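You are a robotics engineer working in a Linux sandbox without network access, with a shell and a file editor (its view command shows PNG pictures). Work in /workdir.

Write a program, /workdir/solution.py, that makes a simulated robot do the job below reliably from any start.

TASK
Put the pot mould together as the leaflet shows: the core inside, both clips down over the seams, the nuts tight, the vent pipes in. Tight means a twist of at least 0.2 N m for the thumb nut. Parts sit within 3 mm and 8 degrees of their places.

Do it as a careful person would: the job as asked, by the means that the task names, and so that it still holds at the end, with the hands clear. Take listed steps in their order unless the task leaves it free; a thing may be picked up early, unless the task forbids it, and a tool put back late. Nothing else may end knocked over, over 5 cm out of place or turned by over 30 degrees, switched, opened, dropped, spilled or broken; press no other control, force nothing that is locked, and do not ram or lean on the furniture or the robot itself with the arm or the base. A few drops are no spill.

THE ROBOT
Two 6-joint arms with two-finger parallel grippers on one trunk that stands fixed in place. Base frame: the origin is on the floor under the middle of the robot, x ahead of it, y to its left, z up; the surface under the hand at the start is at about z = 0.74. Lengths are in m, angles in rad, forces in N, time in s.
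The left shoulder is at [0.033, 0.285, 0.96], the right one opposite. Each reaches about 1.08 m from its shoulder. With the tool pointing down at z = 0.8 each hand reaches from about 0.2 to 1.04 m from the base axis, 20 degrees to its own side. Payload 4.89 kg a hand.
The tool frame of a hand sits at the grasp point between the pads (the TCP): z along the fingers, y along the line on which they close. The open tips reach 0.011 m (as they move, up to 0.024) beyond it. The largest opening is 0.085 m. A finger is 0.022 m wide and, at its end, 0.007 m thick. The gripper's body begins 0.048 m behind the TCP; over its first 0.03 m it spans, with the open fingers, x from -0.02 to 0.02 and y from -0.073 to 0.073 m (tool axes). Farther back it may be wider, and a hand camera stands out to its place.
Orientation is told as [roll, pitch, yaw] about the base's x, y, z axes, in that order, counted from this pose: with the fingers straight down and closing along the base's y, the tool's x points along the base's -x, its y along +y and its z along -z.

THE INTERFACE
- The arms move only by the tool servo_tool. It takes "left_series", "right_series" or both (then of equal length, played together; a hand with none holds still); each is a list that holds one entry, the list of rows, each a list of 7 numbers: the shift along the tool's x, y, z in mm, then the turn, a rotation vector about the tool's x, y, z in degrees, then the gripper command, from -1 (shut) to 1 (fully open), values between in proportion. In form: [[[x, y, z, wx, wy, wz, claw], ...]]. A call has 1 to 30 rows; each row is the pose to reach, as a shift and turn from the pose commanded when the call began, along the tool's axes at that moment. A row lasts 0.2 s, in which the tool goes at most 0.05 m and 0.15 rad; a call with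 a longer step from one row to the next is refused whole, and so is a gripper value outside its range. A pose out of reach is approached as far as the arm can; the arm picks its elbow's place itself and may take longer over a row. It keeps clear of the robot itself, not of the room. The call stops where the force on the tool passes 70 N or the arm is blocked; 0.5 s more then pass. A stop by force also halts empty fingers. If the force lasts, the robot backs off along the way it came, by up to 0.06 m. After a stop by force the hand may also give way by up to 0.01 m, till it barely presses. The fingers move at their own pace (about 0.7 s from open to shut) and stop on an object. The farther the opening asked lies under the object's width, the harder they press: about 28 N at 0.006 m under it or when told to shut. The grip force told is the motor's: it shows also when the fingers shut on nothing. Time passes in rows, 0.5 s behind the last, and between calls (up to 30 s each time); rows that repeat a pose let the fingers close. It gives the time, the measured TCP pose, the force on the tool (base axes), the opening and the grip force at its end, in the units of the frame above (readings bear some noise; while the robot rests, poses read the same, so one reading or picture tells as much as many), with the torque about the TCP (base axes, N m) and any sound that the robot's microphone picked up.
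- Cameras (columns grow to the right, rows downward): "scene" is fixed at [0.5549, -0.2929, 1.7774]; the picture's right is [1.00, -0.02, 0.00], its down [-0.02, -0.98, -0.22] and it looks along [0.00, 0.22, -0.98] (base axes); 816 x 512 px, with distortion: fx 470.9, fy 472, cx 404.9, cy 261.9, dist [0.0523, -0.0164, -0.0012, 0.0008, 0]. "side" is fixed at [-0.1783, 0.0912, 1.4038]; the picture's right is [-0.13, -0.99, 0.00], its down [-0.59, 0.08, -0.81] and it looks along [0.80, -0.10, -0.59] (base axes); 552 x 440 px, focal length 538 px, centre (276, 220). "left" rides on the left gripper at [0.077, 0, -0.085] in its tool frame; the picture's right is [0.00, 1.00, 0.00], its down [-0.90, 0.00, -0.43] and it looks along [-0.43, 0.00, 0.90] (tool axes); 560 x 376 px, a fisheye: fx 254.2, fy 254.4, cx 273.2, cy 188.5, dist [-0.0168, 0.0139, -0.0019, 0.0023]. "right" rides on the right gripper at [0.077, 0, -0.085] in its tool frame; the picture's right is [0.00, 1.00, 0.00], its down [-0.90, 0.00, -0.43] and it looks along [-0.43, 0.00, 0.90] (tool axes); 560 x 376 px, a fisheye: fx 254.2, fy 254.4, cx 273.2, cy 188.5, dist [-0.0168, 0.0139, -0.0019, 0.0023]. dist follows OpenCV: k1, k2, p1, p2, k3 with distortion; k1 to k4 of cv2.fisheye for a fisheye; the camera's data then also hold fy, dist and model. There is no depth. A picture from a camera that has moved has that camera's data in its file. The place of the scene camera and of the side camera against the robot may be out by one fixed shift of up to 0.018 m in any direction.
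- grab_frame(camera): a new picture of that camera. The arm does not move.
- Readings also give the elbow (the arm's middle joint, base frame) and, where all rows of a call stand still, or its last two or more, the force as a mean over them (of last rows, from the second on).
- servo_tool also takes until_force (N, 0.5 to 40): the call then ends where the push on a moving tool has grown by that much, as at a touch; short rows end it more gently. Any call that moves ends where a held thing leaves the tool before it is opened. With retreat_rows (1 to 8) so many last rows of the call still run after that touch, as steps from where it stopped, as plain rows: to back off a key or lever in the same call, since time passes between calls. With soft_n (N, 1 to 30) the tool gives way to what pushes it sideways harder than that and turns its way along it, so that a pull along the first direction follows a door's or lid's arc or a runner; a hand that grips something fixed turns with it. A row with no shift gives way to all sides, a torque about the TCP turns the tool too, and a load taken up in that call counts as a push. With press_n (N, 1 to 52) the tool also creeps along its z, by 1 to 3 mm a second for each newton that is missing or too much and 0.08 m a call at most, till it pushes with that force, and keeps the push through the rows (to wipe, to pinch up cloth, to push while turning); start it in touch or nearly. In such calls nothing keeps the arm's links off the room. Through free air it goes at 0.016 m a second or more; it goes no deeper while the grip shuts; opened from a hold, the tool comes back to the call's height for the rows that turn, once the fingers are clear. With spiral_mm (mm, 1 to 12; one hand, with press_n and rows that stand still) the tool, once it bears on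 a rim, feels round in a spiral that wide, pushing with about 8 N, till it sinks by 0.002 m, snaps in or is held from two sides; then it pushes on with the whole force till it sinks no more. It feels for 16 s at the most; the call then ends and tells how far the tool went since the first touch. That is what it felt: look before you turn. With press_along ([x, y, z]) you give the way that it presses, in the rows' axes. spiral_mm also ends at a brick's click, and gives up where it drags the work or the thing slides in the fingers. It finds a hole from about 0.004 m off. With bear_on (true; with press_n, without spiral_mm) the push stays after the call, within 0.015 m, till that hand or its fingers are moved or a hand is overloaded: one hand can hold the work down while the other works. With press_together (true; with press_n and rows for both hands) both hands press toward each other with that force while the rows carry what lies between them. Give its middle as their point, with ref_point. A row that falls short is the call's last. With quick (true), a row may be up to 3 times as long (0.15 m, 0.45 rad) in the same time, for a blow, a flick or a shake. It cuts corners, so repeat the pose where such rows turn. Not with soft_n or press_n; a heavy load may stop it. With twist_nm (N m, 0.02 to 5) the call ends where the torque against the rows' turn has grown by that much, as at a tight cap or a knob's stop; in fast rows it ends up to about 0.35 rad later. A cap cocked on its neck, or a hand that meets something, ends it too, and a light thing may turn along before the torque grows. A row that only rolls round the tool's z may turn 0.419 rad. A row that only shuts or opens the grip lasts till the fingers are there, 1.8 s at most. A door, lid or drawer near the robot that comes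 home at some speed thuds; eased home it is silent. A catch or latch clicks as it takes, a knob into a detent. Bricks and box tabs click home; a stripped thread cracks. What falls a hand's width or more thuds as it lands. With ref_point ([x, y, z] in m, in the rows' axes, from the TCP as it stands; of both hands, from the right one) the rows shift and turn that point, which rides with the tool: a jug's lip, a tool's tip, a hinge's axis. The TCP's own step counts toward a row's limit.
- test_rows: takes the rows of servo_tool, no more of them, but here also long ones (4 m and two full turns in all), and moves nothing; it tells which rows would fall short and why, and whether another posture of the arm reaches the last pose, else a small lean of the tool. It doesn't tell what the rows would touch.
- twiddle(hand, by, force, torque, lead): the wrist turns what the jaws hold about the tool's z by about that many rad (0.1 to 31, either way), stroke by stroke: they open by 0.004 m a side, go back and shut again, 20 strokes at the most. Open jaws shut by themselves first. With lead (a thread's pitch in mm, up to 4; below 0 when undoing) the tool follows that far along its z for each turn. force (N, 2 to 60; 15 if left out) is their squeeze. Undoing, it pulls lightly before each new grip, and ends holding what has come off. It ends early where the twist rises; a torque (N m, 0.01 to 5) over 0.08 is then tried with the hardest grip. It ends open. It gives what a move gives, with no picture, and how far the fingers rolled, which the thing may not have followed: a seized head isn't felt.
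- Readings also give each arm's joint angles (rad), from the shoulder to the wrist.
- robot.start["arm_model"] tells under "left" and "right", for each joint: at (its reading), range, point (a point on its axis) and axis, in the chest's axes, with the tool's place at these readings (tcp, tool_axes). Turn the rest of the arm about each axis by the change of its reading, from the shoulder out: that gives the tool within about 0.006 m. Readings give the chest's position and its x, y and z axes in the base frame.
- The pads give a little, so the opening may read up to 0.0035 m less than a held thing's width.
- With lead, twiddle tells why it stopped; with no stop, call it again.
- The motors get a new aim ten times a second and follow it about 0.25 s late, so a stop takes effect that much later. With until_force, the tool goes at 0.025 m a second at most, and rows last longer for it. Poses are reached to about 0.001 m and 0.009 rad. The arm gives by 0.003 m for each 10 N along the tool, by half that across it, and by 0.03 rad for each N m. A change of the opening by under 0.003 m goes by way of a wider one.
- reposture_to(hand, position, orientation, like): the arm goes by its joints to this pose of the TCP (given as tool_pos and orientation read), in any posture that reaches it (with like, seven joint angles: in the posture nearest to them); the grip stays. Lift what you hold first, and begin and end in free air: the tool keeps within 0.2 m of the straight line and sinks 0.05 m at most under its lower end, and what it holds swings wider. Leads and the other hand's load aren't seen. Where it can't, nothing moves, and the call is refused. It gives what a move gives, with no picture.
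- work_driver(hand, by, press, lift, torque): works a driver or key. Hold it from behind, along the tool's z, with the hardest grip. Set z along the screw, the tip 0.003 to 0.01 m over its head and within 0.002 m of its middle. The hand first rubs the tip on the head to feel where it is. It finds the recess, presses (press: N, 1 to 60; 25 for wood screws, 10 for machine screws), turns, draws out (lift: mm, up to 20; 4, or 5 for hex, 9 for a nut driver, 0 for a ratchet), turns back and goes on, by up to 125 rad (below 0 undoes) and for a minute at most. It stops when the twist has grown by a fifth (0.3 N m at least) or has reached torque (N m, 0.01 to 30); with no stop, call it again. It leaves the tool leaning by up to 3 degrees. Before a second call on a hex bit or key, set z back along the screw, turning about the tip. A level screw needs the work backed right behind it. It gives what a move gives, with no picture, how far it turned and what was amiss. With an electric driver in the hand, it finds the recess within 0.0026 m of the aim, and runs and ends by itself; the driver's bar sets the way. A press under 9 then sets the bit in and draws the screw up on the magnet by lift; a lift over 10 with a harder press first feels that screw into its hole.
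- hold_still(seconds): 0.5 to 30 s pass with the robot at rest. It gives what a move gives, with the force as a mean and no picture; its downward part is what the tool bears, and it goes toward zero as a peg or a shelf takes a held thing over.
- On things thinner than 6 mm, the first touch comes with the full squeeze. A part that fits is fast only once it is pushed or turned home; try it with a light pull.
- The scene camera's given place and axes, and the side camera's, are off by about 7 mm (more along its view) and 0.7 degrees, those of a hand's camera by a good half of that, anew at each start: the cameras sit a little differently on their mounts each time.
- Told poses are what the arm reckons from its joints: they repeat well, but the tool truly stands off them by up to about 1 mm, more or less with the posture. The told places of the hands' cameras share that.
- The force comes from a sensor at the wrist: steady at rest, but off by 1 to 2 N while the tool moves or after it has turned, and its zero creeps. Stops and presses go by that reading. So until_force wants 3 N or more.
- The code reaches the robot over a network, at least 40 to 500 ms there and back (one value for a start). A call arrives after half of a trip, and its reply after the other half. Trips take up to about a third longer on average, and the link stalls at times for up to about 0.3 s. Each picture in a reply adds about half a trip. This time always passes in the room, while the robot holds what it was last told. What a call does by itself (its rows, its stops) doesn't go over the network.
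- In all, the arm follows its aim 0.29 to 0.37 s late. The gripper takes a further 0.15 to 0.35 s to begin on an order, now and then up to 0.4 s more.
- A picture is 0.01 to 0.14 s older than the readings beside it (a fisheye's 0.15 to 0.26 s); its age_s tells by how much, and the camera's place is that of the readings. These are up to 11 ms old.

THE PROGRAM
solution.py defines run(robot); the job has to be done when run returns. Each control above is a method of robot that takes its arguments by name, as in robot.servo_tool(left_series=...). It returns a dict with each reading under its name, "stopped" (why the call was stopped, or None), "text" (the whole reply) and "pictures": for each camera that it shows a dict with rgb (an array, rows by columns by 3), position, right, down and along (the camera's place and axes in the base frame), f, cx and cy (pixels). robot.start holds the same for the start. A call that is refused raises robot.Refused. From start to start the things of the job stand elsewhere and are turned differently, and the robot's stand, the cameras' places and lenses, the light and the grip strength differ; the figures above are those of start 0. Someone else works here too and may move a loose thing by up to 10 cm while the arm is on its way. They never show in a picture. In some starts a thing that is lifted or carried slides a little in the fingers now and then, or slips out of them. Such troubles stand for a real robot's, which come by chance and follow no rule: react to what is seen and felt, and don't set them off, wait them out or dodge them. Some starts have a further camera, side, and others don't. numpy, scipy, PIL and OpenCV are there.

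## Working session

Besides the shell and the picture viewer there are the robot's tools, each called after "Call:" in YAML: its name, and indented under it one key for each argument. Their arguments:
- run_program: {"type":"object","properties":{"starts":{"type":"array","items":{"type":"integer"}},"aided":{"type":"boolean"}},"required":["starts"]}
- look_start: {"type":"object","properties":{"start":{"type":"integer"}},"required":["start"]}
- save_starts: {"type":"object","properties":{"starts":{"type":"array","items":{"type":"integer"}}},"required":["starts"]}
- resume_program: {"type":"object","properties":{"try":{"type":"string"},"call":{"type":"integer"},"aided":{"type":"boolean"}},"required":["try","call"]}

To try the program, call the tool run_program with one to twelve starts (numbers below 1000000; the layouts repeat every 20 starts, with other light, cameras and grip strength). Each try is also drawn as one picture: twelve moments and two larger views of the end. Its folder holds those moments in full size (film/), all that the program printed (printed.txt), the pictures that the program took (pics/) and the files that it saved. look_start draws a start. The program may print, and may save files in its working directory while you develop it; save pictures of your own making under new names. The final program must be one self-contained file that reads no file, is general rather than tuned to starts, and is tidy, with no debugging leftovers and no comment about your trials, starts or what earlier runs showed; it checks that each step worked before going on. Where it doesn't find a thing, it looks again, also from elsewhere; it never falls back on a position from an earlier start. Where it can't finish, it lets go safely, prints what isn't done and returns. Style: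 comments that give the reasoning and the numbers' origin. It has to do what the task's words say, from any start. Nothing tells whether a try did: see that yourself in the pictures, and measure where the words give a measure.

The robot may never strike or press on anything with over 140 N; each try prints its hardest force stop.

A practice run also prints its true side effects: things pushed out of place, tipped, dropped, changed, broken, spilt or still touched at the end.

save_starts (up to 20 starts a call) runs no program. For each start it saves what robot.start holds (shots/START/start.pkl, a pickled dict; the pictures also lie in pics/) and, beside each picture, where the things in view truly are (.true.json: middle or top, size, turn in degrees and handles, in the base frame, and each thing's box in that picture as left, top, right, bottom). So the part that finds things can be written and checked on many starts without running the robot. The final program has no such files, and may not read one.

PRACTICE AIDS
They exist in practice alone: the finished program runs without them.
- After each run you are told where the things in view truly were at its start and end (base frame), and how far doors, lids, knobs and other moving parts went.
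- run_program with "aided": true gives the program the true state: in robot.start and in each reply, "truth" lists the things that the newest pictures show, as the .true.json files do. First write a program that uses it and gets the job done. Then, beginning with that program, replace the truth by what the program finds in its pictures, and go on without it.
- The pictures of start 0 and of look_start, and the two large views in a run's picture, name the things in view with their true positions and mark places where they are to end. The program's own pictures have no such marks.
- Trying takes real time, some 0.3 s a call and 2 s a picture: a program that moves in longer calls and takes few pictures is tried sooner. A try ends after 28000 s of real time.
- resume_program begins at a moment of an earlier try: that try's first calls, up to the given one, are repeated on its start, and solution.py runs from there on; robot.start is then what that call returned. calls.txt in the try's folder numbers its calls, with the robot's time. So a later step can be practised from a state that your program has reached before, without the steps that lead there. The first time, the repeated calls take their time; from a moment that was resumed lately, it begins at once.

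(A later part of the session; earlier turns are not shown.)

```bash
cd /workdir && cat src/f_fall.py src/g_job.py src/z_dev.py
```

```text
# ---------------------------------------------------------------- finding what has fallen


class Votes:
    """What several pictures say for and against a part of one kind filling each point in space.

    This needs no guess of how the part lies or of what it lies on.
    """

    def __init__(self, kind, views, bodies):
        self.kind, self.views, self.bodies = kind, views, bodies
        self.sheets = [self._sheet(view) for view in views]

    def _sheet(self, view):
        """Each pixel's vote, and how far the camera sees there before something known is in the way."""
        eye, mask = place_of(view.pose), self.kind.masks(view)[0]
        depth, unsure = np.full(mask.shape, np.inf, np.float32), np.zeros(mask.shape, np.uint8)
        for shape, pose in self.bodies:
            points = carry(pose, shape.outside)
            points = points[view.inside(view.pixels(points), 0)]
            if len(points):
                layer, distances = np.full_like(depth, np.inf), np.linalg.norm(points - eye, axis=1)
                np.minimum.at(layer, tuple(np.int32(np.round(view.pixels(points))).T[::-1]), distances)
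                layer = ndimage.minimum_filter(layer, int(shape.grain * view.focal[0] / distances.min()) + 2)
                depth = np.minimum(depth, layer)
                unsure |= np.isfinite(layer) & mask & (shape is self.kind.shape)
        for box in hand_boxes(view.opening)[3:]:
            corners = view.pixels(carry(view.tool, list(itertools.product(*box.T))))
            cv2.fillConvexPoly(unsure, cv2.convexHull(np.int32(corners)), 1)
        # A patch too large for the part is the floor or the like, and may hide it.
        _, patches, sizes, _ = cv2.connectedComponentsWithStats(np.uint8(mask & (unsure == 0)))
        widest = 3.5 * self.kind.shape.radius * view.focal[0] / (eye[2] - TABLE - 80)
        unsure |= mask & (sizes[:, 2:4].max(1) > widest)[patches]
        return np.where(unsure | ~view.inside(np.indices(view.size).T), 0, np.where(mask, 1, -1.5)), depth

    def count(self, near, within, cell):
        """A grid of points up to 140 mm over the table, and the votes for each."""
        axes = [np.arange(c - within, c + within, cell) for c in near[:2]]
        heights = np.arange(max(near[2] - within, TABLE - 2.5 * cell), min(near[2] + within, TABLE + 140), cell)
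        grid = np.stack(np.meshgrid(*axes, heights, indexing="ij"), -1)
        votes = np.zeros(grid.shape[:3])
        for view, (vote, depth) in zip(self.views, self.sheets):
            at = tuple(np.moveaxis(np.clip(np.round(view.pixels(grid)), 0, view.size - 1).astype(int), -1, 0)[::-1])
            votes += vote[at] * (np.linalg.norm(grid - place_of(view.pose), axis=-1) < depth[at] + 4)
        free = (votes > -4) & (grid[..., 2] > TABLE)
        for shape, pose in self.bodies:
            free[free] = ~shape.holds(carry(inv(pose), grid[free]))
        return grid, np.where(free, votes, -4)

    def peaks(self, near, within):
        """Places where the pictures agree on a good share of the part's volume, best first."""
        shape, found = self.kind.shape, []
        cell, sigma = max(4, shape.radius / 8), 0.45 * shape.radius
        grid, votes = self.count(near, within, cell)
        agreed = np.clip((votes - 1) / (len(self.views) - 1), 0, 1)
        share = ndimage.gaussian_filter(agreed, sigma / cell, mode="constant") * (2.5 * sigma) ** 3 / shape.volume
        merit = (share > 0.1) * (np.minimum(share, 0.6) + 0.1 * share)
        merit *= np.exp(-np.linalg.norm(grid[..., :2] - near[:2], axis=-1) / 400)
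        while merit.max() > 0 and len(found) < 4:
            found.append(grid.reshape(-1, 3)[merit.argmax()])
            print("   peak", found[-1], round(share.ravel()[merit.argmax()], 2))  #dev
            merit[np.linalg.norm(grid[..., :2] - found[-1][:2], axis=-1) < shape.radius + 10] = 0
        return found

    def poses(self, near):
        """Tumbles the shape about a place till it fills the points with the most votes."""
        shape, dice = self.kind.shape, np.random.default_rng(0)
        cell = max(1.2, shape.radius / 24)
        grid, votes = self.count(near, 1.6 * shape.radius + 10, cell)
        points = dice.permutation(shape.skin)[:150] - shape.middle
        turns, places = Rotation.random(2000, random_state=0), np.tile(near, (2000, 1))
        for keep, step in ((800, 0.3), (300, 0.2), (100, 0.1), (60, 0.05)):
            field = ndimage.gaussian_filter(votes, 6 * step)

            def merit(turns, places):
                at = (turns.as_matrix() @ points.T + (places - grid[0, 0, 0])[..., None]) / cell
                return ndimage.map_coordinates(field, at.transpose(1, 0, 2), order=1, cval=-4).mean(1)

            best = merit(turns, places)
            for _ in range(25):
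                steps = dice.normal(size=(2, len(best), 3)) * step * dice.random((2, len(best), 1))
                new = merit(Rotation.from_rotvec(steps[0]) * turns, places + steps[1] * shape.radius)
                steps *= (new > best)[:, None]
                turns, places = Rotation.from_rotvec(steps[0]) * turns, places + steps[1] * shape.radius
                best = np.maximum(new, best)
            order = np.argsort(-best)[:keep]
            turns, places = turns[order], places[order]
        poses = []
        for spin, place in zip(turns.as_rotvec(), places):
            # Outlines hardly tell one end of a part from the other, so each find counts both ways round.
            for flip in (turn(), turn(x=math.pi), turn(y=math.pi), turn(z=math.pi)):
                pose = shift(*place) @ turn(*spin) @ flip @ shift(*-shape.middle)
                if len(poses) < 10 and not any(self.kind.same(pose, other, 6, 0.35) for other in poses):
                    poses.append(pose)
        return poses

    def part(self, near):
        """The part at this place, by whichever pose's edges fit all the pictures best; None if none does."""
        shape, ranked = self.kind.shape, []
        for guess in self.poses(near):
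            def moved(x):
                return guess @ shift(*shape.middle) @ nudge(x) @ shift(*-shape.middle)

            spread = (4, 4, 4, 0.15, 0.15, 1e-4 if self.kind.is_round else 0.15)
            x, match, count = fit(lambda x: [(view, view.pose, [(shape, moved(x))]) for view in self.views],
                                  spread, (5, 4, 3, 2, 1.5, 1.5))
            share = np.mean([colour_share(view, self.kind, moved(x)) for view in self.views])
            ranked.append((match * share * count ** 0.25, match, share, moved(x)))
        ranked.sort(key=lambda entry: -entry[0])  #dev
        print("   lies", [(round(a, 2), round(m, 2), round(s, 2), round(math.degrees(tilt_of(p)))) for a, m, s, p in ranked[:4]], carry(ranked[0][3], shape.middle))  #dev
        _, match, share, pose = max(ranked, key=lambda entry: entry[0])
        return Thing(self.kind, [pose], match) if match > 0.5 and share > 0.5 else None

# ---------------------------------------------------------------- the job

HIGH = TABLE + 300  # TCP height at which the hand passes over the leaflet, which is 265 mm tall
TIGHT = 0.35  # N m; the task asks for 0.2, and the wrist's reading is off by up to 0.1
PITCH = 1.25  # mm, of an M8 thread: the studs are 8 mm thick
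THREAD = 6.7  # mm that a nut stands over its seat when it rests on the start of the thread


def at_height(pose, z):
    return shift(z=z - pose[2, 3]) @ pose


def meet(views, things):
    """Where the rays to one thing in two pictures cross, and by how much they miss each other."""
    eyes = [place_of(view.pose) for view in views]
    rays = [unit(thing.middle() - eye) for thing, eye in zip(things, eyes)]
    lengths = np.linalg.lstsq(np.c_[rays[0], -rays[1]], eyes[1] - eyes[0], rcond=None)[0]
    first, second = (eye + ray * length for eye, ray, length in zip(eyes, rays, lengths))
    return (first + second) / 2, norm(first - second)


class Job:
    def __init__(self, robot):
        self.robot = robot
        self.arms = [Arm(robot, "left"), Arm(robot, "right")]
        self.arm = None  # the one at work; the other is parked
        self.base = None
        self.fitted = []  # (kind, pose in the base's frame)
        self.loose = []  # things seen on the table: leads for the search, and obstacles
        self.part = None  # the thing in the fingers, with the pose that it was taken from
        self.hold = None

    # ------------------------------------------------------------ what stands where

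    def mould(self):
        return [(BASE, self.base)] + [(kind.shape, self.base @ pose) for kind, pose in self.fitted]

    def obstacles(self, but=None):
        bodies = self.mould() + [thing.body() for thing in self.loose if thing is not but]
        return np.vstack([carry(pose, np.vstack([shape.skin, shape.edges[::4, :3]])) for shape, pose in bodies])

    def free_seats(self, kind):
        seats = [kind.seat, turn(z=math.pi) @ kind.seat]
        taken = [pose for other, pose in self.fitted if other is kind]
        return [seat for seat in seats if all(
            norm(carry(seat, kind.shape.middle) - carry(pose, kind.shape.middle)) > 10 for pose in taken)]

    def spot(self, view, kind, near, within, fallen=False):
        """Things of one kind in a picture. A pipe seen end-on is found by way of its rack."""
        things = []
        for rack in sightings(view, PIPE_RACK, PIPE_RACK.rests, near, within)[:2] if kind.shape is PIPE else ():
            pose = locate(view, [rack.body()], (3, 3, 0.1), (5, 3, 2, 1.5))[0]
            shares = [(colour_share(view, kind, pose @ hole, [(RACK, pose)]), pose @ hole) for hole in RACK_HOLES]
            things += [Thing(kind, [at], rack.score) for share, at in shares if share > 0.4 or not view.fisheye]
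        if fallen or kind.shape is not PIPE:
            things += [thing for thing in sightings(view, kind, kind.rests if fallen else kind.rests[:1], near, within)
                       if all(norm(thing.middle() - other.middle()) > 25 for other in things)]
        # What is already fitted is not loose.
        eye, fitted = place_of(view.pose), [self.base @ pose for other, pose in self.fitted if other is kind]
        return [thing for thing in things if all(
            norm(np.cross(carry(pose, kind.shape.middle) - eye, unit(thing.middle() - eye))) > 0.6 * kind.shape.radius
            for pose in fitted)]

    def note(self, view, fallen=None):
        """Brings the list of loose things up to date. The work area reaches 520 mm from the base."""
        for kind in (*STEPS, PIPE_RACK):
            if sum(other is kind for other, _ in self.fitted) == kind.count:
                continue
            things = self.spot(view, kind, place_of(self.base), 520, kind is fallen)
            things = [thing for thing in things if not self.over_base(thing.middle(), 0)]
            self.loose = things + [old for old in self.loose if old.kind is not kind or all(
                norm(old.middle() - thing.middle()) > 40 for thing in things)]

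    def over_base(self, point, margin):
        return bool((np.abs(carry(inv(self.base), point)[:2]) < BASE.high[:2] + margin).all())

    # ------------------------------------------------------------ getting about

    def rise_and_go(self, target):
        arm = self.arm
        arm.go(at_height(arm.aim, max(arm.aim[2, 3], HIGH - 60)), target)

    def use(self, arm):
        """Parks the arm at work beside the table, and goes on with this one."""
        if self.arm not in (None, arm):
            self.arm.go(at_height(self.arm.aim, max(self.arm.aim[2, 3], HIGH)),
                        upright(280, self.arm.side * 600, HIGH, 0))
        self.arm = arm

    def look_down(self, place, aside=0):
        """A picture from over the leaflet's height, keeping off the wall behind the table."""
        spot = place[:2] - (50, 0)
        for angle in (-0.8, 0, 0.8):
            way = np.array([math.cos(angle), math.sin(angle)])
            spot = spot - way * max(0, (spot - self.base[:2, 3]) @ way - 200)
        if self.arm is None or norm(spot - self.arm.root) > 720 or spot[1] * self.arm.side < 150 - 0.7 * spot[0]:
            self.use(min(self.arms, key=lambda arm: norm(spot - arm.root)))
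        self.arm.claw = 1.0
        self.rise_and_go(upright(max(spot[0], 260), spot[1] + aside, HIGH, 0))
        return self.arm.look()

    def travel(self, target):
        """Carries the part to this pose, no higher than is needed, so that a slip is a short fall."""
        arm, points = self.arm, self.obstacles()
        path = [arm.aim] + arm.line(arm.aim, target, 20)
        load = carry(self.hold.pose, self.part.kind.shape.corners)
        heights = []
        for pose in path:
            corners = carry(pose, load) - place_of(pose)
            apart = np.linalg.norm(points[:, :2] - pose[:2, 3], axis=1)
            under_load = points[apart < np.linalg.norm(corners[:, :2], axis=1).max() + 35, 2]
            under_hand = points[apart < 110, 2]
            # 15 mm leave room for a part that has slid down in the fingers.
            heights.append(max(under_load.max(initial=TABLE) + 15 - corners[:, 2].min(),
                               under_hand.max(initial=TABLE)))
        heights = ndimage.maximum_filter1d(heights, 3)
        heights = np.minimum(np.maximum.accumulate(heights), np.maximum.accumulate(heights[::-1])[::-1])
        arm.go(*(at_height(pose, z) for pose, z in zip(path, heights)), step=20, halts=False)

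    # ------------------------------------------------------------ the base and the cameras

    def overview(self, fallen=None):
        """Looks through the fixed camera with both arms out of its way."""
        self.use(None)
        view = View(self.robot.grab_frame(camera="scene")["pictures"]["scene"])
        if self.base is None:
            self.base = self.base_in(view)
        if self.base is not None:
            self.note(view, fallen)

    def base_in(self, view):
        """The base's pose if this picture shows it. Other things' outlines score up to 0.9."""
        found = []
        for score, guess in base_sightings(view):
            # What is on the base may differ between its two ends.
            for pose in (guess, guess @ turn(z=math.pi))[:2 if self.fitted else 1]:
                bodies = [(BASE, pose)] + [(kind.shape, pose @ seat) for kind, seat in self.fitted]
                pose, match, count = locate(view, bodies, (4, 4, 0.04), (4, 3, 2, 1.5, 1.5))
                found.append(((score + match) * (count > 300), pose))
        score, pose = max(found, key=lambda f: f[0])
        return pose if score > 0.92 else None

    def find_base(self):
        """Looks for the base from on high: first where it was, then all over the work area."""
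        spots = [(x, y) for x in (560, 380) for y in (0, 170, -170)]
        for x, y in spots if self.base is None else [self.base[:2, 3]] + spots:
            self.rise_and_go(upright(x - 30, y, HIGH, 0))
            pose = self.base_in(self.arm.look())
< truncated lines 264-303 >
...            arm.mount, self.base = mount @ nudge(x[:6]), flat(base, x[6:])
                return
        raise Trouble(f"the {arm.name} camera's pictures of the base do not agree")

    # ------------------------------------------------------------ finding a part

    def leads(self, kind):
        """Places worth a look: where such parts were seen, then what new pictures turn up."""
        def known():
            while True:
                things = [thing for thing in self.loose if thing.kind is kind and thing not in tried]
                if not things:
                    return
                tried.append(max(things, key=lambda thing: thing.score))
                yield tried[-1].middle()

        tried = []
        yield from itertools.islice(known(), 2)
        self.overview(kind)
        yield from itertools.islice(known(), 3)
        for x, y in ((0, 0), (-200, 0), (-150, 280), (100, 280), (100, -280), (-150, -280)):
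            yield place_of(self.base) + (x, y, 0)

    def find(self, kind):
        """A loose part. Two pictures must agree on it, which a drawing on the leaflet fails."""
        for lead in self.leads(kind):
            self.loose = [thing for thing in self.loose
                          if thing.kind is not kind or norm(thing.middle() - lead) > 1]
            aside = math.copysign(40, self.arm.aim[1, 3] - lead[1]) if self.arm else 40
            views = [self.look_down(lead, aside), self.look_down(lead, -aside)]
            self.note(views[1])
            parts = []
            for pair in itertools.product(*(self.spot(view, kind, lead, 280, True) for view in views)):
                point, miss = meet(views, pair)
                if miss < 8 and abs(point[2] - pair[1].middle()[2]) < 22 and pair[0].score + pair[1].score > 1.2:
                    parts.append(pair[1])
                if miss < 8: print("   pair", point, round(miss, 1), round(pair[0].score, 2), round(pair[1].score, 2))  #dev
            if parts:
                part = min(parts, key=lambda thing: norm(thing.middle() - lead))
                self.loose = [part] + [thing for thing in self.loose if norm(thing.middle() - part.middle()) > 15]
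                self.examine(part, views[1], (5, 3, 2, 1.5))
                return part
        raise Trouble(f"no loose {kind.name} is to be seen")

    def examine(self, part, view, reaches):
        """Fits each guess of how the part lies to the picture and ranks them. True if one fits."""
        shape, ranked, screens = part.kind.shape, [], view.screens
        view.screens = screens + [thing.body() for thing in self.loose if thing is not part]
        for guess in part.guesses:
            spins = part.kind.is_round and abs(guess[2, 2]) > 0.99
            pose, match, count = locate(view, [(shape, guess)], (3, 3, 1e-4 if spins else 0.1), reaches)
            ranked.append((match * math.sqrt(count), match, pose))
        ranked.sort(key=lambda entry: -entry[0])
        part.guesses = [pose for _, _, pose in ranked]
        part.pose = part.guesses[0]
        share = colour_share(view, part.kind, part.pose)
        view.screens = screens
        print("   examine", part.middle(), [(round(a, 1), round(b, 2), round(p[2, 2], 1), round(yaw_of(p), 1)) for a, b, p in ranked[:4]], round(share, 2))  #dev
        return ranked[0][1] > 0.4 and share > 0.5

    # ------------------------------------------------------------ picking up

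    def strain(self, arm, tool, width, points):
        """How bad a pose is: too near other things, past the wrist's range, camera toward the leaflet."""
        near = carry(inv(tool), points[np.linalg.norm(points - place_of(tool), axis=1) < 170])
        boxes = hand_boxes(width)
        gaps = np.maximum(np.maximum(boxes[:, 0, None] - near, near - boxes[:, 1, None]), 0)
        room = np.linalg.norm(gaps, axis=2).min(initial=99)
        return 2 * max(0, 5 - room) + 30 * (abs(arm.wrist(tool)) > WRIST) + 0.6 * abs(wrap(yaw_of(tool @ DOWN)))

    def plan(self, part):
        """The arm, the tool's pose on the part and the seat that suit both ends of the move."""
        kind, points, plans = part.kind, self.obstacles(part), []
        spins = [turn(z=a) for a in np.arange(0, math.tau, math.pi / 12 if kind.is_round else math.tau)]
        for arm, grip in itertools.product(self.arms, (kind.grip, kind.grip @ turn(z=math.pi))):
            picks = [(self.strain(arm, part.pose @ spin @ grip, kind.width + 20, points), part.pose @ spin @ grip)
                     for spin in spins]
            places = [(self.strain(arm, self.base @ seat @ spin @ grip, kind.width + 12, points), seat @ spin)
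                      for seat in self.free_seats(kind) for spin in spins]
            (first, tool), (second, seat) = (min(options, key=lambda o: o[0]) for options in (picks, places))
            stretch = max(0, norm(part.pose[:2, 3] - arm.root) - 650) / 40
            plans.append((first + second + stretch + 3 * (arm is not self.arm), arm, tool, seat, grip))
        print("   plan", sorted(round(p[0], 1) for p in plans))  #dev
        return min(plans, key=lambda plan: plan[0])[1:]

    def pick(self, part):
        """Takes the part up and measures how it sits in the fingers. Returns its seat."""
        kind = part.kind
        for _ in range(3):
            arm, tool, seat, grip = self.plan(part)
            points = self.obstacles()
            top = points[np.linalg.norm(points[:, :2] - tool[:2, 3], axis=1) < 85, 2].max()
            hover = at_height(tool, top + 40)
            if arm is self.arm and norm(place_of(inv(hover) @ arm.aim)) < 15 and norm(turn_of(inv(hover) @ arm.aim)) < 0.4:
                break
            self.use(arm)
            arm.claw = claw_for(kind.width + 20)
            if norm((hover - arm.aim)[:2, 3]) > 15:
                arm.go(at_height(arm.aim, max(arm.aim[2, 3], HIGH - 60)), at_height(hover, HIGH - 40), hover)
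            else:
                arm.go(hover)
            if not self.examine(part, arm.look(), (8, 5, 3, 2, 1.5, 1.5)):
                raise Trouble(f"the {kind.name} is no longer where it was seen")
            if part.pose[2, 2] < 0.9:
                raise Trouble(f"the {kind.name} has fallen over")
        part.pose = tool @ inv(grip)
        tool = tool @ shift(y=-arm.off_centre)
        arm.go(at_height(tool, hover[2, 3]))
        if arm.touch(tool, 6):
            raise Trouble(f"the fingers met something on their way down to the {kind.name}")
        arm.grip(0)
        if abs(arm.width() - kind.width) > 3.5:
            raise Trouble(f"the fingers did not close on the {kind.name}")
        view = arm.look()
        part.pose, match, _ = locate(view, [part.body()], (1, 1, 1e-4 if kind.is_round else 0.02), (4, 3, 2, 1.5))
        self.loose.remove(part)
        self.part, self.hold = part, Hold(view, part, arm.width())
        arm.off_centre = carry(self.hold.pose, place_of(grip))[1]
        print("   held", place_of(self.hold.pose), round(match, 2), "w", round(arm.width(), 1))  #dev
        LOG("shut", kind.name, view, self.hold.pose)  #dev
        return seat

    def check_hold(self, view):
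        kind = self.part.kind
        if abs(self.arm.width() - kind.width) > 4:
            raise Trouble(f"the {kind.name} slipped out of the fingers")
        self.hold.follow(view)
        LOG("hover", kind.name, view, self.hold.pose)  #dev
        view.screens.append((kind.shape, view.tool @ self.hold.pose))

    # ------------------------------------------------------------ fitting

    def goal(self, seat):
        """The tool's pose with the part in its seat. Pipes go by the plate, which has play on the studs."""
        if self.part.kind.shape is PIPE:
            plate = next(pose for kind, pose in self.fitted if kind.shape is PLATE)
            seat = shift(*plate[:2, 3]) @ turn(z=wrap(2 * yaw_of(plate)) / 2) @ seat
        return self.base @ seat @ inv(self.hold.pose)

    def insert(self, seat):
        """Brings the part over its seat and lowers it till it stands there."""
        arm, kind = self.arm, self.part.kind
        depth = kind.entry - seat[2, 3]
        rest = THREAD if kind.shape is NUT else 0
        self.travel(self.goal(seat))
        for _ in range(4):
            view = arm.look()
            self.check_hold(view)
            if not self.follow_base(view):
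                self.find_base()
                arm.go(at_height(self.goal(seat), HIGH - 60))
                self.travel(self.goal(seat))
                continue
            above = max(arm.aim[2, 3], self.goal(seat)[2, 3] + depth + 12)
            if arm.aim[2, 3] > self.goal(seat)[2, 3] + depth + 30:
                # A second look from nearer halves the error.
                arm.go(at_height(self.goal(seat), arm.aim[2, 3]))
                if arm.touch(shift(z=depth + 10) @ self.goal(seat), 6):
                    arm.go(at_height(arm.aim, above))
                    continue
                view = arm.look()
                self.check_hold(view)
                self.follow_base(view)
            goal = shift(z=rest) @ self.goal(seat)
            arm.go(at_height(goal, max(arm.aim[2, 3], goal[2, 3] + depth - rest + 5)))
            arm.touch(shift(z=-3) @ goal, 6)
            print("   down", place_of(arm.pose()) - place_of(goal))  #dev
            for _ in range(2):
                if arm.pose()[2, 3] - goal[2, 3] > 2.5:
                    arm.press(10, spiral_mm=3.5)
                    print("   spiral", place_of(arm.pose()) - place_of(goal), arm.reply["stopped"])  #dev
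            if arm.pose()[2, 3] - goal[2, 3] < 2.5:
                if not rest:
                    arm.press(10)
                    print("   press", place_of(arm.pose()) - place_of(goal))  #dev
                return
            arm.go(at_height(arm.aim, above), step=10)
        raise Trouble(f"the {kind.name} does not go into its place")

    def tighten(self):
        """Runs the nut down its stud till the twist at the wrist has risen to TIGHT."""
        arm = self.arm
        if SKIP_NUTS: return  #dev
        for _ in range(6):
            arm.reply = self.robot.twiddle(hand=arm.name, by=31, force=15, torque=TIGHT, lead=PITCH)
            arm.aim = arm.pose()
            print("   twiddle", place_of(arm.aim), arm.reply["stopped"], [l for l in arm.reply["text"].split("\n") if "roll" in l or "strokes" in l])  #dev
            if "rose to the torque" in arm.reply["text"]:
                return
        raise Trouble("the nut does not get tight")

    def release(self, seat):
        """Lets go, and checks in a picture that the part has stayed in its seat."""
        arm, kind = self.arm, self.part.kind
        arm.grip(kind.width + 12)
        self.part = None
        arm.go(shift(z=60) @ arm.aim, step=20)
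        view = arm.look()
        view.screens.append((kind.shape, self.base @ seat))
        self.follow_base(view)
        view.screens[-1:] = self.mould()
        camera = view.pose
        if SKIP_NUTS and kind.shape is NUT: seat = shift(z=THREAD) @ seat  #dev
        x, match, _ = fit(lambda x: [(view, camera, [(kind.shape, self.base @ seat @ nudge((*x[:3], 0, 0, x[3])))])],
                          (1, 1, 0.5, 1e-4 if kind.is_round else 0.03), (5, 3, 2, 1.5, 1.5))
        pose = seat @ nudge((*x[:2], 0, 0, 0, x[3]))
        share = colour_share(view, kind, self.base @ pose)
        print("   after", x, round(match, 2), round(share, 2))  #dev
        LOG("after", kind.name, view, self.base @ pose)  #dev
        if share < 0.4 or norm(x[:3]) > 4:
            raise Trouble(f"the {kind.name} is not in its place")
        self.fitted.append((kind, pose))

    def free_hand(self):
        """Sets a part that is still held down where it came from, opens and backs off."""
        arm, part = self.arm, self.part
        if arm is None:
            return
        try:
            if part and abs(arm.width() - part.kind.width) < 4:
                tool = part.pose @ inv(self.hold.pose)
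                self.travel(tool)
                if arm.touch(shift(z=-6) @ tool, 5) and part.kind.shape is PIPE and arm.aim[2, 3] > tool[2, 3] + 3:
                    arm.press(8, spiral_mm=4)
            elif part:
                part.pose = at_height(arm.aim @ self.hold.pose, TABLE)
                print("   LOST at", place_of(arm.aim))  #dev
        finally:
            if part:
                part.score = 2  # it is the first to be looked for
                self.loose.append(part)
            self.part = None
            arm.grip(max(arm.width() + 14, 30))
            arm.go(shift(z=60) @ arm.aim, step=20)

    def fit_part(self, kind):
        for _ in range(6):
            print("==", kind.name, "t", round(max(a.reply["time"] for a in self.arms)))  #dev
            try:
                seat = self.pick(self.find(kind))
                self.insert(seat)
                if kind.shape is NUT:
                    self.tighten()
                self.release(seat)
                return
            except Trouble as trouble:
                print(f"Trying again: {trouble}.")
                self.free_hand()
        raise Trouble(f"a {kind.name} could not be fitted")

    def do(self):
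        for arm in self.arms:
            self.use(arm)
        self.overview()
        unseen = self.base is None
        for arm in self.arms[::-1]:
            self.use(arm)
            self.calibrate()
        if unseen:
            self.overview()
        for kind in STEPS:
            for _ in range(kind.count):
                self.fit_part(kind)


def run(robot):
    job = Job(robot)
    try:
        job.do()
    except (Trouble, robot.Refused) as trouble:
        missing = [kind.name for kind in STEPS if sum(other is kind for other, _ in job.fitted) < kind.count]
        print(f"Stopped: {trouble}. Not done: {', '.join(missing)}.")
    try:
        job.use(None)
    except (Trouble, robot.Refused) as trouble:
        print(f"The arm could not be parked: {trouble}.")


import pickle
np.set_printoptions(precision=1, suppress=True, linewidth=200, legacy="1.25")
SKIP_NUTS = __SKIP__
TRUTH = []
def LOG(stage, name, view, pose):
    with open("log.pkl", "ab") as f:
        pickle.dump(dict(stage=stage, name=name, rgb=view.rgb, cam=view.pose, tool=view.tool, pose=pose, lens=(view.focal, view.centre, view.dist), truth=TRUTH[-1] if TRUTH else None, n=len(TRUTH)), f)
_run = run
def run(robot):
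    class Spy:
        start, Refused = robot.start, robot.Refused
        def __getattr__(self, name):
            def call(**k):
                d = getattr(robot, name)(**k)
                if name == "grab_frame": TRUTH.append(d.get("truth"))
                return d
            return call
    import sys, traceback
    out = sys.stdout; sys.stdout = open("dev.txt", "w", buffering=1)
    try: _run(Spy())
    except Exception: traceback.print_exc(file=sys.stdout)
    sys.stdout = out
    print("".join(l for l in open("dev.txt") if not l.startswith(("  ", "==", "cal")))[-500:])
```

```bash
cd /workdir && sed -n 140,195p src/g_job.py; cat mock.py; cat lg.py; cat sm.py; cat data.py; nproc; free -g
```

```text
                found.append(((score + match) * (count > 300), pose))
        score, pose = max(found, key=lambda f: f[0])
        return pose if score > 0.92 else None

    def find_base(self):
        """Looks for the base from on high: first where it was, then all over the work area."""
        spots = [(x, y) for x in (560, 380) for y in (0, 170, -170)]
        for x, y in spots if self.base is None else [self.base[:2, 3]] + spots:
            self.rise_and_go(upright(x - 30, y, HIGH, 0))
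            pose = self.base_in(self.arm.look())
            if pose is not None:
                self.base = pose
                return
        raise Trouble("the mould's base is not to be seen")

    def follow_base(self, view):
        """Measures the base anew in a close picture; it shifts a little as parts go on."""
        pose, match, count = locate(view, self.mould(), (2, 2, 0.02), (6, 4, 3, 2, 1.5, 1.5))
        print("   base", (place_of(pose) - place_of(self.base))[:2], round(match, 2), count)  #dev
        if match < 0.4:
            return False
        self.base = pose
        return True

    def calibrate(self):
        """Finds how the hand's camera sits on its mount, from four views round the base."""
        arm = self.arm
        for _ in range(3):
            self.find_base()
            base, middle, views, poses = self.base, place_of(self.base), [], []
            for yaw, height, back in ((0.6, 220, -20), (1.9, 130, 10), (-0.6, 120, 0), (-1.9, 160, 10)):
                arm.go(upright(*middle[:2], TABLE + height, arm.heading(middle) + yaw) @ shift(-back))
                views.append(arm.look())
                poses.append(locate(views[-1], [(BASE, base)], (8, 8, 0.05), (14, 12, 10, 7, 5, 3, 2))[0])
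            points = BASE.corners[::7]

            def misses(x):
                return np.concatenate([x[:6] / (0.8, 0.8, 0.8, 0.0012, 0.0012, 0.0012)] + [
                    (view.lens(carry(inv(view.told @ nudge(x[:6])) @ flat(base, x[6:]), points))
                     - view.pixels(carry(pose, points))).ravel() for view, pose in zip(views, poses)])

            # The four separate fits give a first guess; then all edges are fitted at once.
            x = least_squares(misses, np.zeros(9), x_scale=(1, 1, 1, 0.01, 0.01, 0.01, 1, 1, 0.01)).x
            mount, base = nudge(x[:6]), flat(base, x[6:])
            x, match, _ = fit(
                lambda x: [(view, view.told @ mount @ nudge(x[:6]), [(BASE, flat(base, x[6:]))]) for view in views],
                (3, 3, 4, 0.006, 0.006, 0.006, 2, 2, 0.02), (6, 5, 4, 3, 2, 2, 1.5, 1.5))
            print("cal", arm.name, place_of(mount @ nudge(x[:6])), turn_of(mount @ nudge(x[:6])) * 1000, round(match, 2))  #dev
            if match > 0.55:
                arm.mount, self.base = mount @ nudge(x[:6]), flat(base, x[6:])
                return
        raise Trouble(f"the {arm.name} camera's pictures of the base do not agree")

    # ------------------------------------------------------------ finding a part

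    def leads(self, kind):
"""Kinematic stand-in for the robot: flat-shaded pictures, simple grasping and contact. For logic tests only."""
import sys,pickle,math,numpy as np,cv2,importlib.util,os
sys.path.insert(0,'/workdir'); import data
spec=importlib.util.spec_from_file_location('S','/workdir/solution.py'); S=importlib.util.module_from_spec(spec); spec.loader.exec_module(S)
from scipy.spatial.transform import Rotation as Ro
shift,turn,inv,carry=S.shift,S.turn,S.inv,S.carry
COL={'core':(225,70,105),'half':(45,140,120),'clip':(215,90,25),'plate':(90,120,205),'nut':(200,160,45),'pipe':(30,28,26),'rack':(205,170,110),'base':(150,145,140)}
KIND={k.name:k for k in (*S.STEPS,S.PIPE_RACK)}
NAME={'mould core':'core','mould half':'half','seam clip':'clip','pouring plate':'plate','thumb nut':'nut','vent pipe':'pipe','pipe rack':'rack','mould base':'base'}
class Refused(Exception): pass
class B:
    def __init__(s,name,pose): s.name,s.pose=name,pose; s.shape=S.BASE if name=='base' else KIND[name].shape
class Mock:
    Refused=Refused
    def __init__(s,n,events=None):
        s.st=pickle.load(open(f'/workdir/shots/{n%20}/start.pkl','rb')); s.rng=np.random.default_rng(n); s.t=0; s.events=events or (lambda m,w:None); s.n=0; s.hits=[]
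        s.bodies=[]
        for t in data.truths(data.layout(n)):
            if t['name'] in NAME:
                nm=NAME[t['name']]; p=shift(t['centre'][0]*1000,t['centre'][1]*1000,t['foot_top_z'][0]*1000)@turn(z=math.radians(t['yaw']))
                s.bodies.append(B(nm,p@shift(-36) if nm=='half' else p))
        pipes=[b for b in s.bodies if b.name=='pipe']; s.bodies=[b for b in s.bodies if b.name!='rack']
        d=pipes[0].pose[:2,3]-pipes[1].pose[:2,3]; s.bodies.append(B('rack',shift(*(pipes[0].pose[:2,3]+pipes[1].pose[:2,3])/2,740)@turn(z=math.atan2(d[1],d[0]))))
        s.start=s.st; s.tool={};s.lens={};s.w={};s.held={};s.mount={}
        for a in ('left','right'):
            A=S.Arm(s,a); s.tool[a]=A.aim; s.lens[a]=A.lens_on_tool; s.w[a]=85; s.held[a]=None; s.mount[a]=S.nudge(s.rng.normal(size=6)*[2,2,2,.005,.005,.005])
        s.rays={}
    def base(s): return [b for b in s.bodies if b.name=='base'][0]
    def reply(s,stopped=None,text=''):
        d={'time':s.t,'stopped':stopped,'text':text+str(stopped),'pictures':{}}
        for a,T in s.tool.items():
            d[a+'_tool_pos']=list(T[:3,3]/1000); d[a+'_orientation']=list(Ro.from_matrix((T@S.DOWN)[:3,:3]).as_euler('xyz')); d[a+'_gripper_width']=s.w[a]/1000; d[a+'_force']=[0,0,0]
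        return d
    def depth(s,b,pose):
        """how deep a body at this pose sticks in things"""
        pts=carry(pose,np.vstack([b.shape.skin,b.shape.corners]))
        if pts[:,2].min()<739.7: return 'table'
        for o in s.bodies:
            if o is b or np.linalg.norm(carry(o.pose,o.shape.middle)-carry(pose,b.shape.middle))>o.shape.radius+b.shape.radius: continue
            if o.name=='rack' and b.name=='pipe':
                q=carry(inv(o.pose),pts[pts[:,2].argmin()])
                if q[2]>11.7 and min(np.hypot(q[0]-28,q[1]),np.hypot(q[0]+28,q[1]))<6: continue
            if o.name=='base' and b.name=='core' and np.linalg.norm((o.pose-pose)[:2,3])<3 and pose[2,2]>.99 and pose[2,3]>757.7: continue
            if o.name=='base' and b.name=='nut' and pose[2,2]>.99 and not getattr(b,'on',0):
                q=carry(inv(o.pose),pose[:3,3])
                if np.hypot(abs(q[0])-60,q[1])<2:
                    if q[2]<78.7: return 'thread'
                    continue
            if o.shape.holds(carry(inv(o.pose),pts)).sum()>3 or b.shape.holds(carry(inv(pose)@o.pose,np.vstack([o.shape.corners,o.shape.skin]))).sum()>25: return o.name
    def bump(s,a,T):
        bx=S.hand_boxes(s.w[a]); c=np.array([[b[i,0],b[j,1],b[k,2]] for b in bx for i in (0,1) for j in (0,1) for k in (0,1)])
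        if carry(T,c)[:,2].min()<739.5: return 'table'
        for o in s.bodies:
            if s.held[a] and o is s.held[a][0] or np.linalg.norm(o.pose[:3,3]-T[:3,3])>300: continue
            p=carry(inv(T)@o.pose,o.shape.skin)
            if ((p>bx[:,0,None]+1)&(p<bx[:,1,None]-1)).all(2).any(): return o.name
    def settle(s,b):
        k=KIND[b.name]; up=b.pose[2,:3]
        def near(r):
            u=r[2,:3]
            return abs(u[2]-up[2]) if k.is_round else min(np.linalg.norm(u*m-up) for m in {'clip':[(1,1,1),(-1,1,-1)],'half':[(1,1,1),(1,-1,-1)]}.get(b.name,[(1,1,1)]))
        e=min(near(r) for r in k.rests)
        if e>0.25: print('   MOCK: let go askew',b.name,round(e,2))
        z=b.pose[2,3]
        while not s.depth(b,shift(z=-.3)@b.pose): b.pose=shift(z=-.3)@b.pose
        if z-b.pose[2,3]>4: print('   MOCK: fell',b.name,round(z-b.pose[2,3]))
    def fingers(s,a,claw):
        w=(claw+1)*42.5; T=s.tool[a]
        if s.held[a]:
            if w>s.w[a]+1: b=s.held[a][0]; s.held[a]=None; s.w[a]=w; s.settle(b)
            return
        if w<s.w[a]-.5:
            for b in s.bodies:
                p=carry(inv(T)@b.pose,np.vstack([b.shape.edges[:,:3],b.shape.skin])); p=p[(abs(p[:,0])<11)&(p[:,2]<S.tip_reach(40))&(p[:,2]>-14)&(abs(p[:,1])<s.w[a]/2+1)]
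                if len(p)>5 and np.ptp(p[:,1])>w:
                    b.pose=shift(*(-T[:3,1]*(p[:,1].max()+p[:,1].min())/2))@b.pose; s.w[a]=np.ptp(p[:,1])-.3; s.held[a]=(b,inv(T)@b.pose); s.t+=.7; s.events(s,'grip'); return
        s.w[a]=w
    def move(s,a,T):
        A=s.tool[a]; d=inv(A)@T; six=np.r_[d[:3,3],S.turn_of(d)]; low=min(A[2,3],T[2,3])<900
        n=int(max(np.linalg.norm(six[:3])/(0.4 if np.linalg.norm(six[:3])<6 else 4),np.linalg.norm(six[3:])/.03)*low)+1
        for k in range(1,n+1):
            P=A@S.nudge(six*k/n); h=s.held[a]
            why=low and (s.bump(a,P) or h and (P[2,3]<s.tool[a][2,3]-.01 or np.linalg.norm((P-s.tool[a])[:2,3])>1) and s.depth(h[0],P@h[1]))
            if why: return why
            s.tool[a]=P
            if h: h[0].pose=P@h[1]
    def servo_tool(s,left_series=None,right_series=None,until_force=None,press_n=None,spiral_mm=None,**k):
        a='left' if left_series else 'right'; rows=(left_series or right_series)[0]; A=s.tool[a]; prev=np.eye(4); s.t+=.8
        assert 1<=len(rows)<=30
        for r in rows:
            P=S.nudge(np.r_[r[:3],np.radians(r[3:6])]); d=inv(prev)@P; prev=P
            if np.linalg.norm(d[:3,3])>50 or np.linalg.norm(S.turn_of(d))>.15 or abs(r[6])>1: raise Refused(f'step {r}')
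        if press_n:
            s.t+=2+6*bool(spiral_mm)
            def sink():
                for _ in range(400):
                    if s.move(a,shift(z=-.2)@s.tool[a]): return
            sink(); T=s.tool[a]; h=s.held[a]
            for t in np.arange(0,(spiral_mm or 0)*10,.4):
                P=shift(t/10*math.cos(t),t/10*math.sin(t),-2)@T
                if h and not s.depth(h[0],P@h[1]): s.tool[a]=P; h[0].pose=P@h[1]; sink(); break
            return s.reply()
        for r in rows:
            s.t+=.2; why=s.move(a,A@S.nudge(np.r_[r[:3],np.radians(r[3:6])]))
            if why:
                if not until_force: print('   MOCK: CRASH into',why,s.tool[a][:3,3].round()); s.hits.append(why)
                return s.reply('the force on the tool changed')
            s.fingers(a,r[6]); had=s.held[a]; s.a=a; s.events(s,'row')
            if had and not s.held[a]: s.w[a]=0; return s.reply('the held thing left the tool')
        return s.reply()
    def twiddle(s,hand,**k):
        s.fingers(hand,-1); s.t+=170
        if s.held[hand]:
            b=s.held[hand][0]
            if not getattr(b,'on',0): b.on=1; dz=812-b.pose[2,3]; b.pose=shift(z=dz)@b.pose; s.tool[hand]=shift(z=dz)@s.tool[hand]
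            s.held[hand]=None; s.w[hand]=34
            return s.reply('the twist at the wrist rose to the torque asked for')
        return s.reply()
    def grab_frame(s,camera):
        p=dict(s.st['pictures'][camera]); s.t+=.6
        if camera in s.tool:
            C=s.tool[camera]@s.lens[camera]; p.update(position=C[:3,3]/1000,right=C[:3,0],down=C[:3,1],along=C[:3,2])
        v=S.View(p,s.mount.get(camera)); K=2; im=np.full((v.size[1]*K,v.size[0]*K,3),(212,205,198),np.uint8); eye=v.pose[:3,3]; faces=[]
        def add(pts,col,n,key):
            if carry(inv(v.pose),pts)[:,2].min()>3: faces.append((key,np.int32((v.pixels(pts)*K+(K-1)/2)*16),tuple(float(c) for c in np.array(col)*(.78+.22*n[2]+.12*n[0]))))
        def body(shape,pose,col,pri=0):
            e=carry(inv(pose),eye); far=np.linalg.norm(carry(pose,shape.middle)-eye); R=pose[:3,:3]
            for w in sorted(shape.walls,key=lambda w:(not S.is_solid(w[0]),abs(w[:,0,2].mean()-e[2])*-1)):
                lo,up=w; n=S.unit(np.cross(np.roll(lo,-1,0)-lo,up-lo)); solid=S.is_solid(lo)
                for k in np.argsort(-np.linalg.norm(lo-e,axis=1)):
                    if solid and n[k]@(e-lo[k])>0: j=(k+1)%len(lo); add(carry(pose,np.array([lo[k],lo[j],up[j],up[k]])),col,R@n[k],(pri,-far))
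                if shape is S.BASE and up[0,2]>60 and not pri: continue
                for rim,c in ((lo,-1),(up,1)):
                    if (e[2]-rim[0,2])*c>0: add(carry(pose,rim),col if solid else np.array(col)*.3,R[:,2]*c*(1 if rim[0,2]!=18 else .2),(pri,-far))
            if shape is S.CORE and e[2]<0: add(carry(pose,np.c_[S.ring(7),np.zeros(len(S.ring(7)))]),np.array(col)*.4,R[:,2],(pri,-far))
        for b in s.bodies:
            hold=any(h and h[0] is b for h in s.held.values())
            body(b.shape,b.pose,COL[b.name],9 if hold else {'base':0,'rack':0,'core':1,'half':2,'clip':2,'plate':4}.get(b.name,5) if carry(b.pose,b.shape.middle)[2]>770 or b.name in('base','rack') else 2)
        if camera in s.tool:
            for lo,hi in S.hand_boxes(s.w[camera])[3:]:
                c=v.pixels(carry(s.tool[camera],np.array([[(lo,hi)[i][0],(lo,hi)[j][1],(lo,hi)[k][2]] for i in (0,1) for j in (0,1) for k in (0,1)])))
                faces.append(((10,0),cv2.convexHull(np.int32(c*K*16))[:,0],(45,38,35)))
        for _,px,col in sorted(faces,key=lambda f:f[0]): cv2.fillPoly(im,[px],col,shift=4)
        im=cv2.resize(im,tuple(v.size),interpolation=cv2.INTER_AREA); p['rgb']=np.uint8(np.clip(im+s.rng.normal(size=im.shape)*1.5,0,255))
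        cv2.imwrite(f'/tmp/mock/{s.n:03d}.png',p['rgb'][:,:,::-1]); s.n+=1; s.events(s,'look')
        return {'pictures':{camera:p}}
    def report(s):
        Bp=s.base().pose
        print('MOCK t',round(s.t),'crashes',s.hits,[(b.name,tuple(int(round(x)) for x in (inv(Bp)@b.pose)[:3,3]),round(float(b.pose[2,2]),2)) for b in s.bodies if b.name not in('base','rack')])
os.makedirs('/tmp/mock',exist_ok=True); os.chdir('/tmp/mock')
if __name__=='__main__':
    m=Mock(int(sys.argv[1])); (S._run if hasattr(S,'_run') else S.run)(m); m.report()
import pickle,numpy as np,cv2,math,glob
import dev
from mont import mont
G=dev.load('a_geom','b_shape','c_models','d_view','e_arm','f_find','f_fall')
globals().update({k:v for k,v in G.items() if not k.startswith('__')})
KIND={k.name:k for k in STEPS}
def log(run):
    out=[]
    with open(glob.glob(f'/workdir/runs/{run}*')[0]+'/log.pkl','rb') as f:
        while True:
            try: out.append(pickle.load(f))
            except EOFError: return out
def view_of(e,width=None):
    f,c,d=e['lens']; C=e['cam']
    v=View(dict(rgb=e['rgb'],position=C[:3,3]/1000,right=C[:3,0],down=C[:3,1],along=C[:3,2],f=f[0],fy=f[1],cx=c[0],cy=c[1],dist=d,model='fisheye'))
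    v.tool=e['tool']
    w=width if width is not None else KIND[e['name']].width
    v.opening=w; v.screens=[(Box(low-(1,0,1),high+(1,0,1)),v.tool) for low,high in hand_boxes(w)[3:]]
    return v
import sys,re
# compact view of dev.txt
keep=sys.argv[2].split(',') if len(sys.argv)>2 else None
out=[]
for l in open(sys.argv[1]+'/dev.txt'):
    l=re.sub(r'\s+',' ',l.strip()).replace('[ ','[').replace(' ]',']').replace(', ',',').replace('it sank and bears again,or is held from two sides','sank')
    w=l.split(' ')[0]
    if w in('pair','plan') and not keep: continue
    if keep and w not in keep and w not in('==','Trying','Stopped:'): continue
    if w=='examine' and not keep: m=re.findall(r'\(([^)]*)\)',l); l='ex '+' '.join(','.join(x.split(',')[:3]) for x in m[:2])+' c'+l.split(' ')[-1]
    out.append(('\n' if w in('==','Trying') else '| ')+l)
print(' '.join(out))
import pickle,json,glob,math,numpy as np
def truths(items):
    T={}
    for t in items:
        if 'yaw' in t and 'centre' in t and 'foot_top_z' in t: T[(t['name'],tuple(np.round(t['centre'],3)))]=t
    return list(T.values())
def layout(s):
    it=[]
    for f in glob.glob(f'/workdir/shots/{s%20}/pics/*.true.json'):
        d=json.load(open(f)); it+=d if isinstance(d,list) else d['things']
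    return it
def pictures(shots=True):
    for s in (20,23,25,26,27,32):
        log,truth,start=pickle.load(open(f'/workdir/runs/006_start{s}/log.pkl','rb'))
        for k,(n,p,tool) in enumerate(log): yield f'{s}_{k}{n}',n,p,truths(truth+layout(s))
    if shots:
      for s in range(20):
        d=pickle.load(open(f'/workdir/shots/{s}/start.pkl','rb'))
        for n,p in d['pictures'].items(): yield f'{s}_{n}',n,p,truths(layout(s))
2
               total        used        free      shared  buff/cache   available
Mem:               3           0           3           0           0           3
Swap:              0           0           0
```

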